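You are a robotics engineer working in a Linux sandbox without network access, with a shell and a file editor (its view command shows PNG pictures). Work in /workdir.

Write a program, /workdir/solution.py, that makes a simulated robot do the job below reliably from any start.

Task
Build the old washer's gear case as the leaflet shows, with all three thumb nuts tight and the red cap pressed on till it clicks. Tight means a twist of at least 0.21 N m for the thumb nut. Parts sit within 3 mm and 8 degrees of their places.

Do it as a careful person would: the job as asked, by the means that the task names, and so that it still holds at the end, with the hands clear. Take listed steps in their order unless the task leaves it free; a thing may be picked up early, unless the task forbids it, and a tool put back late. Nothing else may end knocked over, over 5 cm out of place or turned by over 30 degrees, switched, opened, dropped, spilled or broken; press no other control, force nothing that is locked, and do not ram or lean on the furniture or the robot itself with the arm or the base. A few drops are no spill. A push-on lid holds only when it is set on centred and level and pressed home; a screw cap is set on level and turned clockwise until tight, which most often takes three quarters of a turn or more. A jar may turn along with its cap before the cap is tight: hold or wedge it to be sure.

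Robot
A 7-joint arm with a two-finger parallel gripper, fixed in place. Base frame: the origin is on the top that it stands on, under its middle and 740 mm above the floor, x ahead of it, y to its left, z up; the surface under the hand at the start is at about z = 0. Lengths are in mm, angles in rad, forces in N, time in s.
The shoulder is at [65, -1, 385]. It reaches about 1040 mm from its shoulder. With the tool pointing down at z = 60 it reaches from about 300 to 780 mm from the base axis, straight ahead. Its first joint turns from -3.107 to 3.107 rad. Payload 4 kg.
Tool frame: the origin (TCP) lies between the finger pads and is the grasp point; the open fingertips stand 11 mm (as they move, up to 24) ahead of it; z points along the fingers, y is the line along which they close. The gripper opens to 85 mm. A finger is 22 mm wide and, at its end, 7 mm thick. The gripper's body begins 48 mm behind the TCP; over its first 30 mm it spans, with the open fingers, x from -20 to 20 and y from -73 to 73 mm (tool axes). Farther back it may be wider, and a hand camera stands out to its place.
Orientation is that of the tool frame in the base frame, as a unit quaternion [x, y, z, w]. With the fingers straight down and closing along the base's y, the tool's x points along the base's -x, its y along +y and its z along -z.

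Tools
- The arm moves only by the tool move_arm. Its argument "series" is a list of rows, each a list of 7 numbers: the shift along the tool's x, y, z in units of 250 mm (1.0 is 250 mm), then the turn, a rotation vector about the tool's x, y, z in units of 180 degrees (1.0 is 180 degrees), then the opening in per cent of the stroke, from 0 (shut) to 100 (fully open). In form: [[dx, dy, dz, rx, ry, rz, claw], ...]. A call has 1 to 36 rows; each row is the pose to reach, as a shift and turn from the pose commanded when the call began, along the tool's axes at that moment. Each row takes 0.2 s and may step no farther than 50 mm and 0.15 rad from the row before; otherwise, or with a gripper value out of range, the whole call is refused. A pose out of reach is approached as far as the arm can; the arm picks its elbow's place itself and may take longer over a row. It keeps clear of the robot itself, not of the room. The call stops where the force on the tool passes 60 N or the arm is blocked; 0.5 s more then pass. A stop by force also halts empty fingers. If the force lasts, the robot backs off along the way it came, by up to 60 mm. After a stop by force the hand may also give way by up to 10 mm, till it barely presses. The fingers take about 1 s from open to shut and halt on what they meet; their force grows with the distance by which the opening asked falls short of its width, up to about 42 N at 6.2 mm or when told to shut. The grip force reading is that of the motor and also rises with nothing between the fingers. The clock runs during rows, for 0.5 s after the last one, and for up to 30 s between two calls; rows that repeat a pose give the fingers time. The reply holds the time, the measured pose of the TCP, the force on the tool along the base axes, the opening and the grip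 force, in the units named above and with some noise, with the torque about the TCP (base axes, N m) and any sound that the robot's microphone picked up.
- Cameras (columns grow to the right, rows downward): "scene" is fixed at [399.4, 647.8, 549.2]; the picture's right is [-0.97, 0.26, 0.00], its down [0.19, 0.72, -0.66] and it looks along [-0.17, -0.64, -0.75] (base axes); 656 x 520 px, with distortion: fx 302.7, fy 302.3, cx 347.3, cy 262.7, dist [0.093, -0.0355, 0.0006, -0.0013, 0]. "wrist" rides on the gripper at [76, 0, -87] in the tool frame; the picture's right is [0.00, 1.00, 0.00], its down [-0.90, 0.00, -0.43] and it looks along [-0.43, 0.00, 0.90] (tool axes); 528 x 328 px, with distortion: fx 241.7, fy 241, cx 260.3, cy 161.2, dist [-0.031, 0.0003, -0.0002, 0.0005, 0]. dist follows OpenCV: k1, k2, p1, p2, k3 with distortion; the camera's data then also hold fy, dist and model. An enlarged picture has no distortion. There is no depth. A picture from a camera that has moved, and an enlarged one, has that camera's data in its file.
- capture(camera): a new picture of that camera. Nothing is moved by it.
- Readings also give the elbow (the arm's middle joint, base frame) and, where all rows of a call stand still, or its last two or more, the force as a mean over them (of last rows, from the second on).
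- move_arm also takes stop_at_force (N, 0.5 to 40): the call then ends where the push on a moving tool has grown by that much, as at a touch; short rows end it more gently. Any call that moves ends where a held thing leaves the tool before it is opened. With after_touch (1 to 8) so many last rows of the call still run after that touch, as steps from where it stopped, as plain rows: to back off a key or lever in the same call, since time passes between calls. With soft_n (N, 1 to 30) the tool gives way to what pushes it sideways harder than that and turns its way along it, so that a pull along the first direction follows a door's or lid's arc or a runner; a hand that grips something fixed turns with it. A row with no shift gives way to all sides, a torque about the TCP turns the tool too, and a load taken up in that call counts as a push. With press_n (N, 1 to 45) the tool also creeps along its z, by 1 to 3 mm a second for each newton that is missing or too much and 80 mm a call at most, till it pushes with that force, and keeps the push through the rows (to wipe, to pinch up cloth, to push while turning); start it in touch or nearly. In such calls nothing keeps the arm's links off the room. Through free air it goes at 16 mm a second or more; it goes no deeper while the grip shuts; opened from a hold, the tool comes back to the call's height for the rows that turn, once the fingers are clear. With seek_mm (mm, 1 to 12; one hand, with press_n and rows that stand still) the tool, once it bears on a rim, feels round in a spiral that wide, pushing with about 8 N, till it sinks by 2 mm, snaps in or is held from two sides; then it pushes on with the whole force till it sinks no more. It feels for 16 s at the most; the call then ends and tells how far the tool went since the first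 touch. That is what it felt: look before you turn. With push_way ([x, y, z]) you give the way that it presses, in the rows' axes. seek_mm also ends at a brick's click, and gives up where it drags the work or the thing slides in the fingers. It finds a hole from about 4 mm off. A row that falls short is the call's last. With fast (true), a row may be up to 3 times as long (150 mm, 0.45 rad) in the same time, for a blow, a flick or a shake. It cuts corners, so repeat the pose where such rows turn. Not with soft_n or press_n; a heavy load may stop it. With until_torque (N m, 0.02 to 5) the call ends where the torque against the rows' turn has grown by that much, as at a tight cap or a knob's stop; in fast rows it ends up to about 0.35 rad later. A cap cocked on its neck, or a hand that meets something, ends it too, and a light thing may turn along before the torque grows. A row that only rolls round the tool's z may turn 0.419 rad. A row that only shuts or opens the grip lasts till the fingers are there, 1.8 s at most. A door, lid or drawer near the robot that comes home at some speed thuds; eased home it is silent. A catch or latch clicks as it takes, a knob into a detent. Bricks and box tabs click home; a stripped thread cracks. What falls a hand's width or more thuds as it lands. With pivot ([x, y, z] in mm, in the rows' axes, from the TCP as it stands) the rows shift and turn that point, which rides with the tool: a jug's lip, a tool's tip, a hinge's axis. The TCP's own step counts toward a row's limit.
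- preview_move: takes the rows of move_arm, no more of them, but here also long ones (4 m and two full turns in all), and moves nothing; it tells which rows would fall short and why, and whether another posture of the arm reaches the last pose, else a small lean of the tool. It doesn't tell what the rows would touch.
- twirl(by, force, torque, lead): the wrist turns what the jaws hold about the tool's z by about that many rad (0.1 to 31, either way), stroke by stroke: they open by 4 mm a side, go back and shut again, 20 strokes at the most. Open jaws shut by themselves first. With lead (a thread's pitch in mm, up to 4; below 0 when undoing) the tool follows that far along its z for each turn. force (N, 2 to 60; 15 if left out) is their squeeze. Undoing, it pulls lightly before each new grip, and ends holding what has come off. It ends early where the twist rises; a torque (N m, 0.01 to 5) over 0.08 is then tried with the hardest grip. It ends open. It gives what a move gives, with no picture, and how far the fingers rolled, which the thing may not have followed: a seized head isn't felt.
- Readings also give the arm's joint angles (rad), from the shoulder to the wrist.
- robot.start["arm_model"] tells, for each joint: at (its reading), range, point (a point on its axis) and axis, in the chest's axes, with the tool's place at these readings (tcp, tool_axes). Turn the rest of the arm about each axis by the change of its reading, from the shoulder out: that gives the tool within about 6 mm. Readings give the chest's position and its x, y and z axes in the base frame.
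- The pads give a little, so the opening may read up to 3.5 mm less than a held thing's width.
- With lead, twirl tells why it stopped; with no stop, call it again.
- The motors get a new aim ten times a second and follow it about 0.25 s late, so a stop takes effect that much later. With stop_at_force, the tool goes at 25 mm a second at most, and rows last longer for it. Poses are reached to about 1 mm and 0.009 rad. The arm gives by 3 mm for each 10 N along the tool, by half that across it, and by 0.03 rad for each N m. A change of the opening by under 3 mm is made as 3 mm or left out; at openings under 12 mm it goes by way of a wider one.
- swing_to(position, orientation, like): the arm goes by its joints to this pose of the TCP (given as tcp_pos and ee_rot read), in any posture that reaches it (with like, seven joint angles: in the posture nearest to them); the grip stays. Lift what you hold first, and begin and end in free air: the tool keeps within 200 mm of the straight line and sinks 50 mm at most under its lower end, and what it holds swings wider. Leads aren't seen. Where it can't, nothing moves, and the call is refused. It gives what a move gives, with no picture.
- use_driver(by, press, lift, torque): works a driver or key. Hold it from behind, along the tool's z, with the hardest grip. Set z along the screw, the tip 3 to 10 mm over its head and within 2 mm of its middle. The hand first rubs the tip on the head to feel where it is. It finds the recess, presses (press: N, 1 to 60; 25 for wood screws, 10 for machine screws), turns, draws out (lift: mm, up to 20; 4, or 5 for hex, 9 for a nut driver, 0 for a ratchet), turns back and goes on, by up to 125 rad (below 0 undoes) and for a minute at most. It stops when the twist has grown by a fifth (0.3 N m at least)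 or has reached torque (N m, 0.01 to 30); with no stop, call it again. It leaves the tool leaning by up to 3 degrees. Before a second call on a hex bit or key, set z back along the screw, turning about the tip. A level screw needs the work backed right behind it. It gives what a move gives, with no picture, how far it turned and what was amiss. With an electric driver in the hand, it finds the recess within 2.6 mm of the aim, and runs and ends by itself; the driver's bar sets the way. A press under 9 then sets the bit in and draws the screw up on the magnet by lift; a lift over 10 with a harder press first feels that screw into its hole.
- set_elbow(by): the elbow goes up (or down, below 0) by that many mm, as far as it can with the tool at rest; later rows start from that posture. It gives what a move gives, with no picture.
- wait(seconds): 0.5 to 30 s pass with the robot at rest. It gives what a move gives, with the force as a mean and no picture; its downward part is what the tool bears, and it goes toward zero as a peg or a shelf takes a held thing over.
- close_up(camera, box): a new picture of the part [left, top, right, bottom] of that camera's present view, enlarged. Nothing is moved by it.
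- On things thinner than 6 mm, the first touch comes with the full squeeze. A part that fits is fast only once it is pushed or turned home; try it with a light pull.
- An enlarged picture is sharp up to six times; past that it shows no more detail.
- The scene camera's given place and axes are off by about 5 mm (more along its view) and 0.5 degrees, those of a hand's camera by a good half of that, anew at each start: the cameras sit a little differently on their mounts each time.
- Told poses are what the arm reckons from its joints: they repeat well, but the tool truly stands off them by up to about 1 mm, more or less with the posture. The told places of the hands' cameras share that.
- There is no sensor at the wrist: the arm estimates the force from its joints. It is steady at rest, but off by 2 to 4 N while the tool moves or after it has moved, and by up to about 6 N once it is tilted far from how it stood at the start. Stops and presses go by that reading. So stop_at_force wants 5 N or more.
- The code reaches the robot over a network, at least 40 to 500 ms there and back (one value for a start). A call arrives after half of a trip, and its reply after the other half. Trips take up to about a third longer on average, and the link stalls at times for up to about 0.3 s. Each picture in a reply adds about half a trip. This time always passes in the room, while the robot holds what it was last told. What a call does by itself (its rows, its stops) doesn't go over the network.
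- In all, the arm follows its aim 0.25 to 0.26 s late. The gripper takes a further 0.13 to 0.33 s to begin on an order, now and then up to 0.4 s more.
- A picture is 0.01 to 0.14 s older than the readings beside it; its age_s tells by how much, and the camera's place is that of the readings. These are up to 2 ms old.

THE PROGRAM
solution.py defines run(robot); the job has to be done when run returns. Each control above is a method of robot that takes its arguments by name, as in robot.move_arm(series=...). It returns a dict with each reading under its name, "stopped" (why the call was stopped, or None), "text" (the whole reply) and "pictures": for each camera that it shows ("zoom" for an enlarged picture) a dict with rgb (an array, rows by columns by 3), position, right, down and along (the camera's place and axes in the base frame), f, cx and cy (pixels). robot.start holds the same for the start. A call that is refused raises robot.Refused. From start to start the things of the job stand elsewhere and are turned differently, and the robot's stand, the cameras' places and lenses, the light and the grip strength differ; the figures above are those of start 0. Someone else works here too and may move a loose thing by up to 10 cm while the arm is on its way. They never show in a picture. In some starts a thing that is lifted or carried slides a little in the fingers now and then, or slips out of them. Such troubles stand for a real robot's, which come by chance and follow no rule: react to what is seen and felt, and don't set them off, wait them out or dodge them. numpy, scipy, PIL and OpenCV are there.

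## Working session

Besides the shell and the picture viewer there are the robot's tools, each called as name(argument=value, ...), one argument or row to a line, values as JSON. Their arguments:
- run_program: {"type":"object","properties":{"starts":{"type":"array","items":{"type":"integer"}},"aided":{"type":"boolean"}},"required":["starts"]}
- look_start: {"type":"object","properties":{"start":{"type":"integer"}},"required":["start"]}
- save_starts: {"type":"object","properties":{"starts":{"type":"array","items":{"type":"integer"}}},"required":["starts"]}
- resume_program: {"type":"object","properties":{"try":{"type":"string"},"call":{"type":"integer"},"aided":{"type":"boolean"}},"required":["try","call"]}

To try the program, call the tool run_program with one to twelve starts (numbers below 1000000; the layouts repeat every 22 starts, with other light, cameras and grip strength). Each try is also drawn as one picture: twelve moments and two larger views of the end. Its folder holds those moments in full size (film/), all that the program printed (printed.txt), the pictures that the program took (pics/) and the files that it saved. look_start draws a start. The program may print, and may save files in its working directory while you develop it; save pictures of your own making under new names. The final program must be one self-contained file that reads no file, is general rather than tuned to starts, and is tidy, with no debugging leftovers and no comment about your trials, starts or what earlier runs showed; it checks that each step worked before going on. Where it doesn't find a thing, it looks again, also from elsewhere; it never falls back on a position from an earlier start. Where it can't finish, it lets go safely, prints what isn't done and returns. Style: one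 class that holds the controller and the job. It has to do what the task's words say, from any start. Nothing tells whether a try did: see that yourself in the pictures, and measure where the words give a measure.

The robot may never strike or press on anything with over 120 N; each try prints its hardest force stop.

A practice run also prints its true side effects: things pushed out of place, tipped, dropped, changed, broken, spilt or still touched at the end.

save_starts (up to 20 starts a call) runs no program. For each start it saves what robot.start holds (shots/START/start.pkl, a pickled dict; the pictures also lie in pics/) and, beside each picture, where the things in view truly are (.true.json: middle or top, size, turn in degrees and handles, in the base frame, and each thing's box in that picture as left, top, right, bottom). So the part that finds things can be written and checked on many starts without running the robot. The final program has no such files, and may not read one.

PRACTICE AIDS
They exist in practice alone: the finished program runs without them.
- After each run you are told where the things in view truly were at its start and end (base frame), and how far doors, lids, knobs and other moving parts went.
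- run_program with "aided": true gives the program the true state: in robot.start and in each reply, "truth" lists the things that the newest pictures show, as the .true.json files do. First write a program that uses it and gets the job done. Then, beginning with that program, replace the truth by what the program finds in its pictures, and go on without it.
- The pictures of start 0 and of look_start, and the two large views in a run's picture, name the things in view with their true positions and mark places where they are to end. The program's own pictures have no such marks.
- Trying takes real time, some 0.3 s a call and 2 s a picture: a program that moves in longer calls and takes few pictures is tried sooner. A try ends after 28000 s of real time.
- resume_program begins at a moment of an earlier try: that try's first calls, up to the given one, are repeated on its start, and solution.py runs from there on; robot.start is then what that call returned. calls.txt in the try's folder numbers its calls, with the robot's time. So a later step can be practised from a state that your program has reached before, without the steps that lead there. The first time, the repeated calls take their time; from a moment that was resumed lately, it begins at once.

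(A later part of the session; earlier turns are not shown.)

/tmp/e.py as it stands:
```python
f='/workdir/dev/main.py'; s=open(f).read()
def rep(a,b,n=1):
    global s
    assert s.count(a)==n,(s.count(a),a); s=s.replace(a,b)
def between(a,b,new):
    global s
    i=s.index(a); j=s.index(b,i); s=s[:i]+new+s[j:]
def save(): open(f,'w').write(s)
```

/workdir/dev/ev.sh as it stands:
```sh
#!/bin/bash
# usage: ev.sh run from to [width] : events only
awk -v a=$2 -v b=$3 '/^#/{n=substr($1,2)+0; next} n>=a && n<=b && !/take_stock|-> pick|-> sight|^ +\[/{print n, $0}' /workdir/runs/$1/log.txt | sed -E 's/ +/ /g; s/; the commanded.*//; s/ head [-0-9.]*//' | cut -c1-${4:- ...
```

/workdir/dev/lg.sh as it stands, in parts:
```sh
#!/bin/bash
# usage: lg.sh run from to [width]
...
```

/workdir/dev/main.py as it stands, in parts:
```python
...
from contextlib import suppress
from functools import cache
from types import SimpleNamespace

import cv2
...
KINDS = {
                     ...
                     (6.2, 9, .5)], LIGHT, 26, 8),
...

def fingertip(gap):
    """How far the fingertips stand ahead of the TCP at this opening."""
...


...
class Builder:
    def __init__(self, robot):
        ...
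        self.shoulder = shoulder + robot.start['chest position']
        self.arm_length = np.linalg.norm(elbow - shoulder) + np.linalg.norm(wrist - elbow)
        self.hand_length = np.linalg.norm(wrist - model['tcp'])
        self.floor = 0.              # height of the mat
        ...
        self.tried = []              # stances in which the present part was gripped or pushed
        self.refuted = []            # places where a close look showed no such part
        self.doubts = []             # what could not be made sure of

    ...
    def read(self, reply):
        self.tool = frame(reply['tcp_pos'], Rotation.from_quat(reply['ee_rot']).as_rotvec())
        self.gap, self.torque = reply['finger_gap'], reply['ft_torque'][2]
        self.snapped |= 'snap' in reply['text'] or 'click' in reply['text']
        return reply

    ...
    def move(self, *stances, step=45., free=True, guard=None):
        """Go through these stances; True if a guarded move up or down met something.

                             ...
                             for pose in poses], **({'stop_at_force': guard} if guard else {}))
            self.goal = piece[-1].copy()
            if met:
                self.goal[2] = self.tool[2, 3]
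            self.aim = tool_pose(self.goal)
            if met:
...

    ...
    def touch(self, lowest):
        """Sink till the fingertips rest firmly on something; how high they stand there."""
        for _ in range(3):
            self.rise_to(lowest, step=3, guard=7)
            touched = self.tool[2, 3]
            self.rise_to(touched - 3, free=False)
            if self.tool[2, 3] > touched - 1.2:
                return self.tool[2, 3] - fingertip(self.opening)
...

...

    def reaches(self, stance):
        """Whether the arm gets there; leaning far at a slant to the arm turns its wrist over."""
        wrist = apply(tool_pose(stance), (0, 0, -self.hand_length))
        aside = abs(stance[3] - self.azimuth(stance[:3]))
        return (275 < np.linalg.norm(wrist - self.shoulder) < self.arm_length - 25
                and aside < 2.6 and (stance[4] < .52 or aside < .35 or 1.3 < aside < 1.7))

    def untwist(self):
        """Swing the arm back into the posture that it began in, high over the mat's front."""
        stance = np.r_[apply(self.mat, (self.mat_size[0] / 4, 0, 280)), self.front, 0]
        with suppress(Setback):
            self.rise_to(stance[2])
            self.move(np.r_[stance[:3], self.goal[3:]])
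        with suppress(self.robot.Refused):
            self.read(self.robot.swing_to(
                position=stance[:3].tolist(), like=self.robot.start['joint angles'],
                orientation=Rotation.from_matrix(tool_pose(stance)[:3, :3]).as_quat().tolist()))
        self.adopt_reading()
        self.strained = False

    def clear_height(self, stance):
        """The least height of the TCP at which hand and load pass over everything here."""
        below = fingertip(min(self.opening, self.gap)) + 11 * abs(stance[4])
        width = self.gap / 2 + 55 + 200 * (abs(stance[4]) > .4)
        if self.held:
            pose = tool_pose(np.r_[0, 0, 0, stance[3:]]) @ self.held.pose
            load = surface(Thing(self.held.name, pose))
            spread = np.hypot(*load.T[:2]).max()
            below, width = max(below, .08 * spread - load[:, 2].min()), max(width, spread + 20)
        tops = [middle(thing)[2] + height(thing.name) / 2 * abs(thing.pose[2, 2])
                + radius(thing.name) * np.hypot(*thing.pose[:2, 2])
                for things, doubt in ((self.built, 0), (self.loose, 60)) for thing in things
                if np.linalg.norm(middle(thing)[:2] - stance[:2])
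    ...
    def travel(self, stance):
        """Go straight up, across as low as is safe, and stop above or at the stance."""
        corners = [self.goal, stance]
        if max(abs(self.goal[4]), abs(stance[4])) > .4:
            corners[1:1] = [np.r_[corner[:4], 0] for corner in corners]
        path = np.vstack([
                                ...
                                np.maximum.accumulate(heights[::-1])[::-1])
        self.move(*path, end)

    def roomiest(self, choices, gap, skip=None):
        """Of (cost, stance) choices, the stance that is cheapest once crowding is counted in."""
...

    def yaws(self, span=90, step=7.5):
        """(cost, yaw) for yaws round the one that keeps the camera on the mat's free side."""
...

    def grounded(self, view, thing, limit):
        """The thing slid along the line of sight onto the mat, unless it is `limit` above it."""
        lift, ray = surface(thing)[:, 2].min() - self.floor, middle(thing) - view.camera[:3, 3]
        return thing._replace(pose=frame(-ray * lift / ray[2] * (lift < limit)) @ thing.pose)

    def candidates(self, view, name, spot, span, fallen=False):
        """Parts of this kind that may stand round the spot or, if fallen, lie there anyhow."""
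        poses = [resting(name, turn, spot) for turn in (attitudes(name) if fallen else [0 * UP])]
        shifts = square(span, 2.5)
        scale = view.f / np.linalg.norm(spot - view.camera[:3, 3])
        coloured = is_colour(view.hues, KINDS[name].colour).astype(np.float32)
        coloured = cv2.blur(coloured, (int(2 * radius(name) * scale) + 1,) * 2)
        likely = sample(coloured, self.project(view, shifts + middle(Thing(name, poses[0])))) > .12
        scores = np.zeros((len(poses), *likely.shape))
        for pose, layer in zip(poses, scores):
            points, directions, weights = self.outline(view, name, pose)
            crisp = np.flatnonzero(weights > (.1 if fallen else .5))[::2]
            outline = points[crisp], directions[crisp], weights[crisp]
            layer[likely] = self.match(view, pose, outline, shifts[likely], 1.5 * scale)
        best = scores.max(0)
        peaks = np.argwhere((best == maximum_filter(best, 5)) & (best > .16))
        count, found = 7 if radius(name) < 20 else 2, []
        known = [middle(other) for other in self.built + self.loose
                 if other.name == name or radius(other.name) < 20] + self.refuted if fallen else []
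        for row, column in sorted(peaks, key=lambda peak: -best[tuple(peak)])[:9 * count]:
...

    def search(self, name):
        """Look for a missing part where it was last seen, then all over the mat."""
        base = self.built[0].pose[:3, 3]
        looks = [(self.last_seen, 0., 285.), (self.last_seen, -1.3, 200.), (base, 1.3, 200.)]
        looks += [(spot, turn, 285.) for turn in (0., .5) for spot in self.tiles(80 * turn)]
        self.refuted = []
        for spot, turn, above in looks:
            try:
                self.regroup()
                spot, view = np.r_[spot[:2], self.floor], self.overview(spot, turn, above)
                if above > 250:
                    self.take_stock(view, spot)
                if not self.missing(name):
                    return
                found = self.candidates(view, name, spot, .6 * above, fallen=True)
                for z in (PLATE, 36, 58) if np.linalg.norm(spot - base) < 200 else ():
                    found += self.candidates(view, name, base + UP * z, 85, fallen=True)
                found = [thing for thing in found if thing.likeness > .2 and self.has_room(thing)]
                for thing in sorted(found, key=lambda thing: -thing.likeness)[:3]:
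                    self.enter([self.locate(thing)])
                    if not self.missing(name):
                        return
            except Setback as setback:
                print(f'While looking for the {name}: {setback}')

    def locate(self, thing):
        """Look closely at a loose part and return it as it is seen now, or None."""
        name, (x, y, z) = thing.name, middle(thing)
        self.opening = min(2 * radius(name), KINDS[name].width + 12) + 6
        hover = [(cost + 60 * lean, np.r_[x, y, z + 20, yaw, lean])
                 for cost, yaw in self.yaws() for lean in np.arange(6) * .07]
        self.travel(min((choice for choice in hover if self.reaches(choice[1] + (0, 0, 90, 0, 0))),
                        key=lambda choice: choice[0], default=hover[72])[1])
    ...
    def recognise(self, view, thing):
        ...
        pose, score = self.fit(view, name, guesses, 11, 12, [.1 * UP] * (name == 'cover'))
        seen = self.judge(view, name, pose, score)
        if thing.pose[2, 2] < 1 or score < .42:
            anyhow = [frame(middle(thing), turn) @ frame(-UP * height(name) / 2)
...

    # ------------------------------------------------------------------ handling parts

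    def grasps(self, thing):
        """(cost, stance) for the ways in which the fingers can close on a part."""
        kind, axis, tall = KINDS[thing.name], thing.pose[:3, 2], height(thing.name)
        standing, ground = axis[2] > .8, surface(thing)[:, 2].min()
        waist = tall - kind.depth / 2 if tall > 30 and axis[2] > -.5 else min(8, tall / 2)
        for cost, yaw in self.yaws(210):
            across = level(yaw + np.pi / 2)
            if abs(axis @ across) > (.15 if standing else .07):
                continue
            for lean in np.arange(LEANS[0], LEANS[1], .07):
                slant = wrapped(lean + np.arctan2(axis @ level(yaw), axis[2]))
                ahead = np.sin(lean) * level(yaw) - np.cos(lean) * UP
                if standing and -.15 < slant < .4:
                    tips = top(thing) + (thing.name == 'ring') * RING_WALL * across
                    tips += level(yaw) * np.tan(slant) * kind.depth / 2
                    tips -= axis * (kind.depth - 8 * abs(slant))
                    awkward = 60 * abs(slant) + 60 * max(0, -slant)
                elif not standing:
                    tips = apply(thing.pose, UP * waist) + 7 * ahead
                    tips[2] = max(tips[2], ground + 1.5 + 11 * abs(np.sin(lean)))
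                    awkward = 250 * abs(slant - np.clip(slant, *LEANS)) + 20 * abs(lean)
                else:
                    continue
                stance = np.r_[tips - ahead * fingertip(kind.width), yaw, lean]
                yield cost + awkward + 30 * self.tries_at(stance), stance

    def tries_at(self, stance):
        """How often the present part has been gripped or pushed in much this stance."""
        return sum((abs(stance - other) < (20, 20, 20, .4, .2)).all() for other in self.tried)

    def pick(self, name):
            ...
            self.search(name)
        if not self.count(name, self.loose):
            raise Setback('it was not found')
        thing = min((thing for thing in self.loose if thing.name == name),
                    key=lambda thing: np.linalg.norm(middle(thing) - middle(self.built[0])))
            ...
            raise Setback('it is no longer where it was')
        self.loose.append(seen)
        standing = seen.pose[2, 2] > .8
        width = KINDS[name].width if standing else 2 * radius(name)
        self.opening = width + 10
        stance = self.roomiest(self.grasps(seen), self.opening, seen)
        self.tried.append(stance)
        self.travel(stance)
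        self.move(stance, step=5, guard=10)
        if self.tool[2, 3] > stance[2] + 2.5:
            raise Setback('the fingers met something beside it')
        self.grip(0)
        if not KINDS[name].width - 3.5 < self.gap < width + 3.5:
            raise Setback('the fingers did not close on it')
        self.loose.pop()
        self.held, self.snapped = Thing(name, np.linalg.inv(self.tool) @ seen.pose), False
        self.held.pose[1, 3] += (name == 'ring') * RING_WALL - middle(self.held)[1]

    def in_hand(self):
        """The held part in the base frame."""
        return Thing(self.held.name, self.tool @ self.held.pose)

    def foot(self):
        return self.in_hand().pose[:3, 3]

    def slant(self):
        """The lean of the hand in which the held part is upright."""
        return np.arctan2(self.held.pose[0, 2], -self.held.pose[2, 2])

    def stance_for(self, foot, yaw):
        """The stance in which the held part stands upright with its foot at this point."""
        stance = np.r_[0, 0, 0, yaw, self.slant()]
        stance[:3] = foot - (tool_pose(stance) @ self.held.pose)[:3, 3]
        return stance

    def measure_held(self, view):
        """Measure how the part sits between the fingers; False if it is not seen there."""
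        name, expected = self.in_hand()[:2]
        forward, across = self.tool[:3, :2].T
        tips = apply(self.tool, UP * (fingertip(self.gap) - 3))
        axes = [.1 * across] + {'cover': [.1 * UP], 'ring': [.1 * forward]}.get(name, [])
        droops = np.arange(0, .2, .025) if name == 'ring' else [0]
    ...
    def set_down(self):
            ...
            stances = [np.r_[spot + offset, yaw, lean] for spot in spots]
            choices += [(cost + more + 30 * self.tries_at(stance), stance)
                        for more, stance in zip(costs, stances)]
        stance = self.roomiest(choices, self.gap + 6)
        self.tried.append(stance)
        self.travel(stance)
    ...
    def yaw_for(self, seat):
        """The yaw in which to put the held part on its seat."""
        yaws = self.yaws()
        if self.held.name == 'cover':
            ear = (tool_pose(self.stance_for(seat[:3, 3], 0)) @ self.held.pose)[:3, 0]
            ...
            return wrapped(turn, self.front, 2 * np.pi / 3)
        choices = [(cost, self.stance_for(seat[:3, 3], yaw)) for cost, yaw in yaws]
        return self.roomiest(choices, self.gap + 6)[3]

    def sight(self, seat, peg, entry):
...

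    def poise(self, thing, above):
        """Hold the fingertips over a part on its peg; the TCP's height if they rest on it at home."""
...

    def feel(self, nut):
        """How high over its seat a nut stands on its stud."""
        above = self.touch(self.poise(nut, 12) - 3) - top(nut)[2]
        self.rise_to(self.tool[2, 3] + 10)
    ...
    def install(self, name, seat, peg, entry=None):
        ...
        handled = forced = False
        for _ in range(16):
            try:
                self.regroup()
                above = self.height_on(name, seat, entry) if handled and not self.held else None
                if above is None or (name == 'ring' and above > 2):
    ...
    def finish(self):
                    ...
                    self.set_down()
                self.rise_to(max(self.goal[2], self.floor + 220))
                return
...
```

```bash
cd /workdir && python dev/vs.py 4 390 019_start0:128,145,154,348 019_start2:120,125,128 019_start3:138,235 019_start0:346,370,400; dev/lg.sh 019_start0 236 243 230; dev/ev.sh 019_start0 345 420 150 | grep -E "DD|SD|locate|!!|== inst|untwist" | sed -E 's/ -> locate//' | head -20; grep "out of reach, app" runs/019_start{0,3}/log.txt | sed -E 's/ F=.*j7/ j7/; s/.*log.txt://; s/\|.*out of reach, approached as far as the arm can//; s/out of reach, approached as far as the arm can//' | cut -c1-200
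```

```text
#236 t=798 r=7 [1] grip<pick  p=[231.0, 360.4, 37.0] F=[-1.1, -1.5, 3.7] gap=12.0 gf=41.2 j7=-2.27 
  -> pick None
SD sun slant 1.62
#237 t=799 r=5 [3] withdraw<set_down  p=[231.3, 359.7, 129.4] F=[0.7, -0.3, -0.3] gap=12.0 gf=42.3 j7=-2.19 
   fit measure_held sun [178.19, 405.6, 114.46] axis [0.759, -0.649] head 53.3 score 0.29 tint [0.99, 0.37] d=[1.4, 1.4, -0.5]
   fit measure_held sun [172.62, 408.68, 102.47] axis [0.76, -0.649] head 52.1 score 0.32 tint [1.0, 0.5] d=[-13.1, 11.2, -44.2]
#239 t=806 r=6 [22] travel<set_down  p=[233.8, 422.6, 129.5] F=[0.7, -1.6, 0.2] gap=11.6 gf=41.5 j7=-0.27 
#240 t=810 r=5 [20] travel<set_down  p=[235.0, 451.9, 172.7] F=[0.5, -0.3, -1.6] gap=11.6 gf=41.5 j7=1.56 
#241 t=815 r=5 [19] set_down<_sd {'stop_at_force': 8} p=[243.2, 452.5, 122.3] F=[0.2, 0.8, -1.8] gap=11.6 gf=41.9 j7=1.69 the upper arm leant on something, up to 66 N | hardest press of base, trunk or arm so far: 66 N | stops so f
#242 t=816 r=2 [2] withdraw<regroup  p=[242.6, 452.5, 173.2] F=[0.1, 0.6, -0.4] gap=11.6 gf=42.1 j7=1.63 hardest press of base, trunk or arm so far: 66 N | stops so far: 1
SD sun slant 1.63
   fit measure_held sun [263.34, 442.69, 105.98] axis [-0.522, 0.194] head -147.7 score 0.36 tint [1.0, 0.3] d=[0.2, 0.0, 0.8]
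   fit measure_held sun [283.48, 432.87, 122.13] axis [-0.834, 0.276] head -134.2 score 0.33 tint [0.77, 0.83] d=[-0.7, -4.3, -8.4]
347 cap 490,265,7 0.70 => None
347 !! pick: Setback it is no longer where it was
355 cap 457,318,7 0.66 => cap 457,318,7 0.86
363 DD cap base [401.0, 361.0, 158.0] []
389 cap 200,184,13 0.37 ax[0.29, 0.43, 0.85] => None
395 cap 195,188,7 0.30 => cap 194,184,26 0.38 ax[0.46, -0.1, -0.88]
398 !! pick: Setback the fingers met something beside it
401 !! locate: Setback a pose was out of reach
401 !! pick: Setback a pose was out of reach
404 -> untwist None
407 cap 194,184,26 0.38 ax[0.46, -0.1, -0.88] => cap 189,183,18 0.31 ax[0.99, -0.09, 0.06]
408 !! pick: Setback a pose was out of reach
411 -> untwist None
414 cap 189,183,18 0.31 ax[0.99, -0.09, 0.06] => None
414 !! pick: Setback it is no longer where it was
#89 t=184 r=3 move_arm[12] _pick<install {'stop_at_force': 10} p=[151.8, 378.7, 89.9] j7=-3.06 : row 8 (row 8: the arm would meet the robot's body; short by 9.0 mm and 0.0 rad)
#401 t=1207 r=2 move_arm[15] travel<locate  p=[199.6, 185.5, 84.2] j7=0.24 : row 10 (row 10: joint 4 at its end (1 is at the shoulder); short by 3.0 mm and 0.122 rad) | hardest press of base, trunk or
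#408 t=1230 r=3 move_arm[22] travel<pick  p=[199.0, 183.4, 83.7] j7=3.04 : row 4 (row 4: joint 4, 7 at its end (1 is at the shoulder); short by 1.0 mm and 0.052 rad) | hardest press of base, trunk or 
#424 t=1274 r=2 move_arm[22] travel<pick  p=[198.7, 184.3, 84.4] j7=3.08 : row 4 (row 4: joint 4, 7 at its end (1 is at the shoulder); short by 1.0 mm and 0.052 rad) | hardest press of base, trunk or 
#440 t=1319 r=2 move_arm[22] travel<pick  p=[198.5, 184.2, 85.1] j7=3.08 : row 4 (row 4: joint 4, 7 at its end (1 is at the shoulder); short by 1.0 mm and 0.052 rad) | hardest press of base, trunk or 
#456 t=1365 r=2 move_arm[22] travel<pick  p=[197.9, 183.6, 84.3] j7=3.03 : row 4 (row 4: joint 4, 7 at its end (1 is at the shoulder); short by 1.0 mm and 0.052 rad) | hardest press of base, trunk or 
#472 t=1410 r=2 move_arm[22] travel<pick  p=[201.5, 183.0, 83.2] j7=3.03 : row 5 (row 5: joint 4, 7 at its end (1 is at the shoulder); short by 1.0 mm and 0.07 rad) | hardest press of base, trunk or a
#473 t=1412 r=1 move_arm[5] untwist<regroup  p=[202.9, 184.3, 103.0] j7=3.04 : row 1 (row 1: joint 4, 7 at its end (1 is at the shoulder); short by 20.0 mm and 0.017 rad) | hardest press of base, trun
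#487 t=1452 r=2 move_arm[22] travel<pick  p=[198.5, 183.6, 84.9] j7=3.07 : row 4 (row 4: joint 4, 7 at its end (1 is at the shoulder); short by 1.0 mm and 0.052 rad) | hardest press of base, trunk or 
#187 t=576 r=15 move_arm[21] travel<locate  p=[16.9, 232.5, 263.7] j7=-1.69 : row 8 (row 8: the arm would meet the robot's body; short by 7.0 mm and 0.052 rad)
#367 t=1117 r=1 move_arm[4] pick<_pick {'stop_at_force': 10} p=[214.1, 307.8, 52.1] j7=-3.06 : row 2 (row 2: the arm would meet the robot's body; short by 7.0 mm and 0.0 rad)
#368 t=1119 r=1 move_arm[6] untwist<regroup  p=[215.1, 307.0, 233.2] j7=-2.69 : row 5 (row 5: the arm would meet the robot's body; short by 10.0 mm and 0.0 rad)
```

View /tmp/a.png

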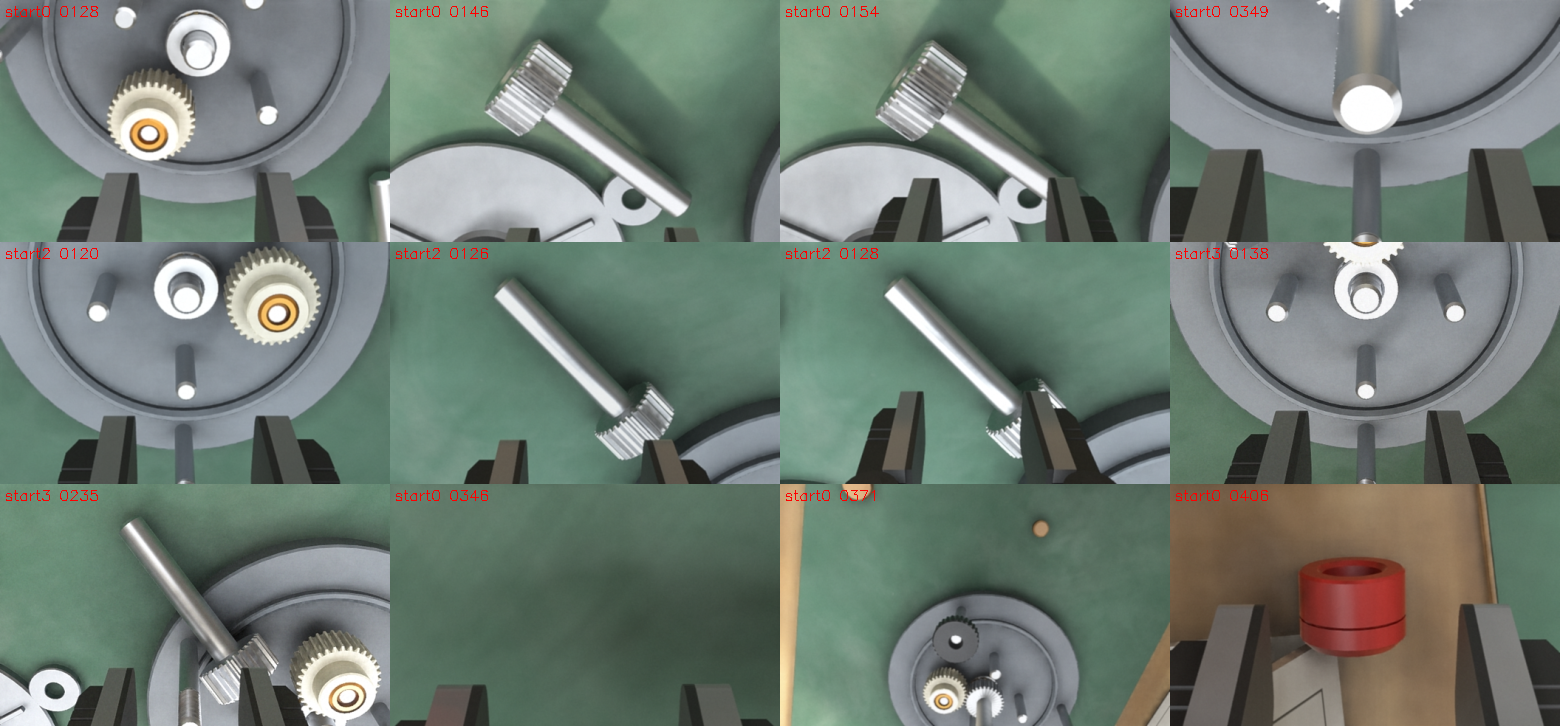

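```bash
cd /workdir && cat > /tmp/p.py <<'E'
exec(open('/tmp/e.py').read())
# --- arm posture
rep("        self.arm_length = np.linalg.norm(elbow - shoulder) + np.linalg.norm(wrist - elbow)\n","        self.links = np.linalg.norm(elbow - shoulder), np.linalg.norm(wrist - elbow)\n")
rep("        self.gap, self.torque = reply['finger_gap'], reply['ft_torque'][2]\n","        self.gap, self.torque = reply['finger_gap'], reply['ft_torque'][2]\n        self.elbow = reply['elbow']\n")
between("    def reaches(self","    def clear_height(",'''    def reaches(self, stance):
        """Whether the arm gets there; leaning far at a slant to the arm turns its wrist over."""
        wrist = apply(tool_pose(stance), (0, 0, -self.hand_length))
        aside = abs(stance[3] - self.azimuth(stance[:3]))
        far = np.linalg.norm((stance[:3] - self.shoulder)[:2]) > 450
        return (275 < np.linalg.norm(wrist - self.shoulder) < sum(self.links) - 25 and aside < 2.6
                and (stance[4] < .52 or aside < .35 or far and 1.35 < aside < 1.7))

    def raise_elbow(self):
        """Bring the elbow back up, away from the room, if it has sunk to one side."""
        line = apply(self.tool, (0, 0, -self.hand_length)) - self.shoulder
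        (upper, lower), span = self.links, np.linalg.norm(line)
        along = (upper ** 2 - lower ** 2 + span ** 2) / (2 * span)
        highest = along * line[2] + np.sqrt(max(upper ** 2 - along ** 2, 0)) * np.hypot(*line[:2])
        sunk = self.shoulder[2] + highest / span - self.elbow[2]
        if sunk > 25:
            self.read(self.robot.set_elbow(by=float(sunk)))

    def untwist(self):
        """Swing the arm back into the posture that it began in, high over the mat's front."""
        stance = np.r_[apply(self.mat, (self.mat_size[0] / 4, 0, 280)), self.front, 0]
        for place in (np.r_[self.goal[:2], stance[2]], stance[:3]):
            with suppress(Setback):
                self.move(np.r_[place, self.goal[3:]])
        with suppress(self.robot.Refused):
            self.read(self.robot.swing_to(
                position=stance[:3].tolist(), like=self.robot.start['joint angles'],
                orientation=Rotation.from_matrix(tool_pose(stance)[:3, :3]).as_quat().tolist()))
        self.adopt_reading()
        self.strained = False

''')
rep('''        corners = [self.goal, stance]
        if max(abs(self.goal[4]), abs(stance[4])) > .4:
''','''        corners, leaning = [self.goal, stance], max(abs(self.goal[4]), abs(stance[4])) > .4
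        if leaning:
''')
rep('''        self.move(*path, end)
''','''        path = np.vstack([path, end])
        turning = np.cumsum(abs(np.diff(path[:, 3:], axis=0, prepend=path[:1, 3:])).sum(1))
        legs = turning // (.6 if leaning else 2.4)
        for leg in np.unique(legs):
            self.move(*path[legs == leg])
            if legs[-1]:
                self.raise_elbow()
''')
rep('''            self.goal = piece[-1].copy()
            if met:
                self.goal[2] = self.tool[2, 3]
''','''            way, self.goal = (piece[-1] - self.goal)[:3], piece[-1].copy()
            if met:
                self.goal[:3] -= way * (way @ (self.goal[:3] - self.tool[:3, 3])) / (way @ way)
''')
rep('"""Go through these stances; True if a guarded move up or down met something.','"""Go through these stances; True if a straight, guarded move met something.')
# --- roomiest with a gap for each choice
between("    def roomiest(","    def yaws(",'''    def others(self, thing):
        return [other for other in self.built + self.loose if other is not thing]

    def roomiest(self, choices, skip=None):
        """Of (cost, stance, gap) choices, the stance and gap that cost least with their crowding."""
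        things = [surface(thing) for thing in self.others(skip)] + [self.backdrop]
        points, firsts = np.vstack(things), np.cumsum([0] + [len(some) for some in things[:-1]])
        best, least = None, np.inf
        for cost, stance, gap in sorted(choices, key=lambda choice: choice[0]):
            if cost < least and self.reaches(stance) and self.reaches(stance + (0, 0, 80, 0, 0)):
                local = apply(np.linalg.inv(tool_pose(stance)), points)[:, None]
                local[..., 1] = abs(local[..., 1])
                room = np.linalg.norm(local - local.clip(*hand_boxes(gap)), axis=2).min(1)
                cost += ((7 - np.minimum.reduceat(room, firsts)).clip(0) ** 2).sum()
                cost += 250 * (room < 1).any() + 1000 * (room[firsts[-1]:] < 5).any()
                if cost < least:
                    best, least = (stance, gap), cost
        if best is None:
            raise Setback('the place is out of reach')
        return best

''')
rep('''            choices += [(cost + more + 30 * self.tries_at(stance), stance)
                        for more, stance in zip(costs, stances)]
        stance = self.roomiest(choices, self.gap + 6)
''','''            choices += [(cost + more + 30 * self.tries_at(stance), stance, self.gap + 6)
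                        for more, stance in zip(costs, stances)]
        stance, _ = self.roomiest(choices)
''')
rep('''        choices = [(cost, self.stance_for(seat[:3, 3], yaw)) for cost, yaw in yaws]
        return self.roomiest(choices, self.gap + 6)[3]
''','''        stance, _ = self.roomiest((cost, self.stance_for(seat[:3, 3], yaw), self.gap + 6)
                                  for cost, yaw in self.yaws())
        return stance[3]
''')
rep("        yaws = self.yaws()\n        if self.held.name == 'cover':","        if self.held.name == 'cover':")
between("    def poise(","    def feel(",'''    def poise(self, point, gap, above, skip=None):
        """Hold the fingertips a little over a point; the TCP's height if they rest on it."""
        home = point + UP * fingertip(gap)
        stances = [(cost, np.r_[home, yaw, 0]) for cost, yaw in self.yaws()]
        stance, _ = self.roomiest(((cost + 9 * self.tries_at(stance), stance, gap + 6)
                                   for cost, stance in stances), skip)
        self.tried.append(stance)
        self.travel(stance + (0, 0, above + 12, 0, 0))
        self.grip(gap)
        self.rise_to(home[2] + above + 3)
        return home[2]

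    def press(self, thing, above):
        """Push a part home with the fingertips, harder by steps; True if it went home."""
        home = self.poise(top(thing), 0 if thing.name in ('cap', 'sun', 'bush') else 15, above)
        done, before = False, home + max(above, 2)
        for beyond in (8, 11, 16, 20, 23, 23):
            self.rise_to(max(before, home) - beyond, step=4, free=False)
            reached = self.tool[2, 3]
            done = self.snapped if thing.name == 'cap' else before - .4 < reached < home + 1.5
            if done:
                break
            before = reached
        self.release()
        self.withdraw()
        return done

''')
rep("self.touch(self.poise(nut, 12) - 3)","self.touch(self.poise(top(nut), 15, 12) - 3)")
# --- settling of fits
between("    def grounded(","    def candidates(",'''    def grounded(self, view, thing, limit):
        """The thing slid along the line of sight onto the mat, unless it is `limit` above it."""
        lift = surface(thing)[:, 2].min() - self.floor
        return self.nearer(view, thing, -lift * (lift < limit))

    @staticmethod
    def nearer(view, thing, rise):
        """The thing slid toward the camera till it is this much higher."""
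        ray = middle(thing) - view.camera[:3, 3]
        return thing._replace(pose=frame(ray * rise / ray[2]) @ thing.pose)

    def settled(self, view, thing, doubt, others):
        """The thing on the mat or on what lies under it, if its height is off by `doubt` at most."""
        if surface(thing)[:, 2].min() < self.floor - doubt:
            return None
        thing = self.grounded(view, thing, 3.5)
        others = [other for other in others if np.linalg.norm((middle(other) - middle(thing))[:2])
                  < radius(other.name) + radius(thing.name) + 70]
        raised = (self.nearer(view, thing, rise) for rise in np.arange(0, doubt + 1, 2))
        return next((one for one in raised if not any(overlap(one, other) for other in others)), None)

''')
rep("if other.name == name or radius(other.name) < 20]","if other.name == name or other.name in PARTS and radius(other.name) < 20]")
between("    def search(self, name):","    def locate(",'''    def search(self, name):
        """Look for a missing part where it was last seen, then all over the mat, and again."""
        base, looks = self.built[0].pose[:3, 3], []
        for turn in (0., .5, -.5):
            looks += [(self.last_seen, turn, 285.), (self.last_seen, turn - 1.1, 200.),
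                      (base, turn + 1.1, 200.)]
            looks += [(spot, turn, 285.) for spot in self.tiles(80 * max(turn, 0))]
        for spot, turn, above in looks:
            try:
                self.regroup()
                spot, view = np.r_[spot[:2], self.floor], self.overview(spot, turn, above)
                if above > 250:
                    self.take_stock(view, spot)
                if not self.missing(name):
                    return
                found = self.candidates(view, name, spot, .6 * above, fallen=True)
                for z in (25, 58) if np.linalg.norm(spot - base) < 200 else ():
                    found += self.candidates(view, name, base + UP * z, 85, fallen=True)
                found = [self.settled(view, thing, 20, self.others(None))
                         for thing in found if thing.likeness > .2]
                found = sorted(filter(None, found), key=lambda thing: -thing.likeness)
                for thing in islice(filter(self.has_room, found), 3):
                    self.enter([self.locate(thing)])
                    if not self.missing(name):
                        return
            except Setback as setback:
                print(f'While looking for the {name}: {setback}')
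            if above < 250:
                self.refuted = []
        raise RuntimeError(f'a {name} was not found')

''')
rep("from functools import cache\n","from functools import cache\nfrom itertools import islice\n")
rep('''        hover = [(cost + 60 * lean, np.r_[x, y, z + 20, yaw, lean])
''','''        z += 20 if thing.pose[2, 2] > .9 else 55 + height(name) / 2
        hover = [(cost + 60 * lean, np.r_[x, y, z, yaw, lean])
''')
between("        seen = self.judge(view, name, pose, score)\n        if thing.pose","    # ------------------------------------------------------------------ handling",'''        fits = [(pose, score)]
        if thing.pose[2, 2] < 1 or score < .42:
            anyhow = [frame(middle(thing), turn) @ frame(-UP * height(name) / 2)
                      for turn in attitudes(name) if radius(name) < 30]
            raised = surface(thing)[:, 2].min() > self.floor + 3.5
            fits += [self.fit_tilted(view, name, some, 11, rise)
                     for some, rise in ((guesses, 16), (guesses, 0), (anyhow, 3 * raised)) if some]
        fits = [self.judge(view, name, *fitted) for fitted in fits]
        fits = [self.settled(view, fit, 6, self.others(thing)) for fit in fits if fit.likeness > .27]
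        return max(filter(None, fits), default=None,
                   key=lambda fit: fit.likeness + .04 * (fit.pose[2, 2] == 1))

''')
# --- grasps
rep('''def fingertip(gap):''','''def waists(name):
    """Heights and widths at which a lying part can be gripped, its widest barrel first."""
    section = KINDS[name].section
    (low, high, r), *slimmer = [(low, high, r) for (r, low, _), (above, high, _)
                                in zip(section, section[1:]) if abs(r - above) < 1 and high > low + 8]
    return [((low + high) / 2, 2 * r)] + [(z, 2 * r) for low, high, r in slimmer
                                          for z in np.arange(low + 14, max(high - 6, low + 15), 12)]


def fingertip(gap):''')
between("    def grasps(self, thing):","    def tries_at(",'''    def grasps(self, thing):
        """(cost, stance, gap) for the ways in which the fingers can close on a part."""
        kind, axis = KINDS[thing.name], thing.pose[:3, 2]
        standing, ground = axis[2] > .8, surface(thing)[:, 2].min()
        places = waists(thing.name)
        for (cost, yaw), lean in product(self.yaws(210), np.arange(LEANS[0], LEANS[1], .07)):
            across, ahead = level(yaw + np.pi / 2), np.sin(lean) * level(yaw) - np.cos(lean) * UP
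            slant = wrapped(lean + np.arctan2(axis @ level(yaw), axis[2]))
            cost, ways = cost + 100 * abs(axis @ across), []
            if abs(axis @ across) > .2:
                continue
            if standing and -.15 < slant < .4:
                tips = top(thing) + (thing.name == 'ring') * RING_WALL * across
                tips += level(yaw) * np.tan(slant) * kind.depth / 2
                tips -= axis * (kind.depth - 8 * abs(slant))
                ways.append((60 * abs(slant) + 60 * max(0, -slant), tips, kind.width))
            elif not standing:
                cost += 120 * abs(slant - np.clip(slant, *LEANS)) + 20 * abs(lean)
                for (z, width), depth in product(places if abs(slant) < 1.7 else places[:1], (7, 3)):
                    tips = apply(thing.pose, UP * z) + depth * ahead
                    tips[2] = max(tips[2], ground + 1.5 + 11 * abs(np.sin(lean)))
                    ways.append((abs(z - (height(thing.name) - 10)) - 3 * depth, tips, width))
            for (awkward, tips, width), margin in product(ways, (10, 5)):
                stance = np.r_[tips - ahead * fingertip(min(width, STROKE)), yaw, lean]
                cost_in_all = cost + awkward + 30 * self.tries_at(stance) + 8 * (10 - margin)
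                if width + margin < STROKE:
                    yield cost_in_all, stance, width + margin

''')
rep("from itertools import islice\n","from itertools import islice, product\n")
between("        if not self.count(name, self.loose):\n            raise Setback('it was not found')","        thing = min((thing","")
between("        self.loose.append(seen)\n        standing","    def in_hand(",'''        self.loose.append(seen)
        if self.fumbles == 2:
            self.fumbles = 0
            self.drag(seen)
            raise Setback('it had to be drawn to where there is more room')
        self.fumbles += 1
        stance, opening = self.roomiest(self.grasps(seen), seen)
        self.opening = opening
        self.tried.append(stance)
        self.travel(stance)
        self.move(stance, step=5, guard=10)
        if self.tool[2, 3] > stance[2] + 2.5:
            raise Setback('the fingers met something beside it')
        self.grip(0)
        if not KINDS[name].width - 3.5 < self.gap < opening - 2:
            raise Setback('the fingers did not close on it')
        self.loose.pop()
        pose = np.linalg.inv(self.tool) @ seen.pose
        pose = turned(pose, np.cross(pose[:3, 2], pose[:3, 2] * (1, 0, 1)), UP * fingertip(self.gap))
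        pose[1, 3] = RING_WALL * (name == 'ring')
        self.held, self.snapped, self.fumbles = Thing(name, pose), False, 0

    def drag(self, thing):
        """With the fingertips on top of it, draw a part that is hemmed in toward more room."""
        points, others = surface(thing), self.others(thing)
        crown = points[points[:, 2] > points[:, 2].max() - 1.5].mean(0)
        near = [other for other in others
                if np.linalg.norm(middle(other) - middle(thing)) < radius(other.name) + 90]
        home = self.poise(crown, 0, 4, thing)
        choices = []
        for way in level(spaced(16)):
            stuck = sum(overlap(Thing(thing.name, frame(way * length + 3 * UP) @ thing.pose), other)
                        for length in (7, 14, 21, 28) for other in near)
            end = np.r_[(crown + 22 * way)[:2], home, self.goal[3:]]
            inward = way @ (middle(self.built[0]) - crown) / np.linalg.norm(middle(self.built[0]) - crown)
            choices.append((40 * stuck + 15 * inward + 30 * self.tries_at(end), end, 0))
        end, _ = self.roomiest(choices, thing)
        self.tried.append(end)
        self.rise_to(home - 6, step=3, guard=7)
        self.rise_to(self.goal[2] - 3, free=False)
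        self.move(np.r_[end[:2], self.goal[2:]], step=4, guard=15)
        self.loose, self.last_seen = [other for other in self.loose if other is not thing], end[:3]

''')
rep("        self.refuted = []            # places","        self.fumbles = 0             # grasps in a row that have failed\n        self.refuted = []            # places")
rep("        for _ in range(16):\n            try:\n                self.regroup()\n                above","        for _ in range(20):\n            try:\n                self.regroup()\n                above")
between("        for _ in range(3):\n            try:\n                self.regroup()\n                if self.held:\n                    self.set_down()","                self.rise_to(max(self.goal[2], self.floor + 220))",'''        for last_resort in (False, False, True):
            try:
                self.regroup()
                if self.held and last_resort:
                    self.rise_to(self.floor, step=5, guard=8)
                    self.let_go()
                elif self.held:
                    self.set_down()
''')
save()
E
python /tmp/p.py && cat > /tmp/a.py <<'E'
import sys; sys.path.insert(0,'/workdir/dev')
from t6 import *
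np.set_printoptions(precision=2,suppress=True,linewidth=200)
for n in PARTS: print(n,waists(n))
def unplain(x):
    if isinstance(x,tuple) and x and isinstance(x[0],str) and x[0]=='#T': return Thing(*x[1:])
    return [unplain(y) for y in x] if isinstance(x,list) else x
def load(run,inst,n):
    class R: start=pickle.load(open(f'/workdir/runs/{run}/start.pk','rb'))
    b=Builder(R); st=pickle.load(open(f'/workdir/runs/{run}/state{inst:02d}.pk','rb'))[2]; b.__dict__.update({k:unplain(v) for k,v in st.items()})
    _,v,p=lv(run,n); return b,v,p
def show(t): return f"[{t.likeness:.2f} {middle(t).round()} {t.pose[:3,2]}]" if t else 'None'
for run,inst,name,far,near in (('019_start4',2,'bush',69,71),('019_start4',2,'bush',80,71),('019_start4',2,'bush',91,71),('019_start0',4,'sun',133,146),('019_start3',4,'sun',142,235),('019_start1',3,'planet',None,110),('019_start8',4,'sun',None,154)):
    vs=sorted(int(f[-8:-4]) for f in glob.glob(f'/workdir/runs/{run}/v*.pkl'))
    t0=time.time(); b,v,p=load(run,inst,min(x for x in vs if x>=(far or near))); base=b.built[0].pose[:3,3]
    b.loose.remove(min((t for t in b.loose if t.name==name),key=lambda t:np.linalg.norm(middle(t)-base))) if 0 else None
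    gone=min((t for t in b.loose if t.name==name),key=lambda t:np.linalg.norm(middle(t)-base)); b.loose=[t for t in b.loose if t is not gone]
    if far:
        spot=np.r_[p['tcp'][:2],b.floor]; found=b.candidates(v,name,spot,.6*(p['tcp'][2]-8),True)
        for z in (25,58): found+=b.candidates(v,name,base+UP*z,85,True)
        found=[b.settled(v,t,20,b.others(None)) for t in found if t.likeness>.2]; found=[t for t in sorted(filter(None,found),key=lambda t:-t.likeness) if b.has_room(t)]
        print(run,far,round(p['tcp'][2]),' '.join(show(t) for t in found[:4]),round(time.time()-t0))
    else:
        foot,ax={'planet':((323,357,45),(.51,.73,-.45)),'sun':((222,305,25),(.91,-.4,-.13))}[name]; ax=np.array(ax)/np.linalg.norm(ax); k=np.cross(UP,ax); found=[Thing(name,frame(foot,k/np.linalg.norm(k)*np.arccos(ax[2])))]
    for t in found[:1]:
        seen=b.recognise(lv(run,near)[1],t); print('   near',show(seen))
        if seen:
            t0=time.time(); st,gap=b.roomiest(b.grasps(seen),seen); print('   grasp',st,gap,'slant',wrapped(st[4]+np.arctan2(seen.pose[:3,2]@level(st[3]),seen.pose[2,2])),round(time.time()-t0,1))
t0=time.time(); t=b.loose[0]; print(t.name,b.roomiest(b.grasps(t),t),time.time()-t0)
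E
python /tmp/a.py
```

```text
bearing [(4.65, 26)]
bush [(4.65, 20), (np.float64(24.0), 14)]
planet [(8.0, 33.6), (np.int64(30), 22)]
sun [(8.0, 29.0), (np.float64(30.0), 12), (np.float64(42.0), 12), (np.float64(54.0), 12), (np.float64(66.0), 12)]
ring [(18.5, 116)]
cover [(12.5, 38)]
nut [(10.0, 28.2)]
seal [(4.5, 30)]
pulley [(7.75, 55.6)]
cap [(7.4, 22)]
019_start4 69 293 [0.35 [371. 320.  39.] [ 0.14  0.24 -0.96]] [0.34 [371. 321.  39.] [ 0.14  0.28 -0.95]] [0.27 [385. 332.  51.] [ 0.97 -0.25  0.05]] [0.27 [385. 332.  50.] [ 0.97 -0.25  0.05]] 4
   near [0.38 [373. 324.  31.] [ 0.27  0.93 -0.27]]
   grasp [370.69 318.31  54.2    1.33  -0.35] 30 slant 1.4902306914461079 1.0
019_start4 80 208 [0.43 [374. 323.  30.] [ 0.23  0.96 -0.15]] [0.36 [374. 325.  36.] [ 0.02  0.77 -0.63]] [0.26 [373. 321.  38.] [-0.14  0.52 -0.84]] [0.24 [364. 337.  44.] [-0.91  0.31  0.29]] 6
   near [0.46 [373. 324.  30.] [ 0.27  0.95 -0.13]]
   grasp [370.52 316.75  52.23   1.33  -0.28] 30 slant 1.4222352540255319 1.0
019_start4 91 208 [0.38 [374. 325.  30.] [ 0.22  0.97 -0.  ]] [0.30 [370. 327.  38.] [-0.08  0.83  0.56]] [0.25 [345. 323.  74.] [ 0.43 -0.8   0.41]] [0.20 [347. 343.  63.] [-0.88  0.2  -0.43]] 4
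   near [0.46 [373. 324.  30.] [ 0.27  0.95 -0.13]]
   grasp [370.52 316.76  52.27   1.33  -0.28] 30 slant 1.4220147417081161 1.1
019_start0 133 292 [0.27 [348. 350. 118.] [-0.62  0.22  0.75]] [0.27 [360. 339.  98.] [-0.64  0.16  0.75]] [0.27 [343. 347. 119.] [-0.61  0.26  0.75]] [0.26 [359. 320.  82.] [-0.22  0.62  0.75]] 29
   near None
019_start3 142 293 [0.28 [292. 406.  29.] [-0.59  0.79 -0.18]] [0.22 [342. 398.  90.] [0.15 0.01 0.99]] [0.22 [337. 408. 127.] [0.21 0.09 0.97]] [0.21 [336. 395.  85.] [0.3  0.04 0.95]] 28
   near [0.39 [289. 403.  27.] [-0.61  0.72 -0.34]]
   grasp [268.86 428.46  35.36   2.23  -0.63] 22 slant 1.2879049232595285 0.1
   near [0.55 [329. 366.  39.] [ 0.51  0.73 -0.45]]
   grasp [343.14 387.79  50.9    1.06  -0.63] 32 slant 1.410654446537289 0.8
   near [0.53 [260. 288.  19.] [ 0.91 -0.4  -0.14]]
   grasp [251.14 292.    37.98  -0.39  -0.14] 22 slant 1.5665526467961204 0.9
ring (array([561.98, 297.39,  63.48,   1.57,  -0.  ]), 20.4) 0.0576472282409668
```

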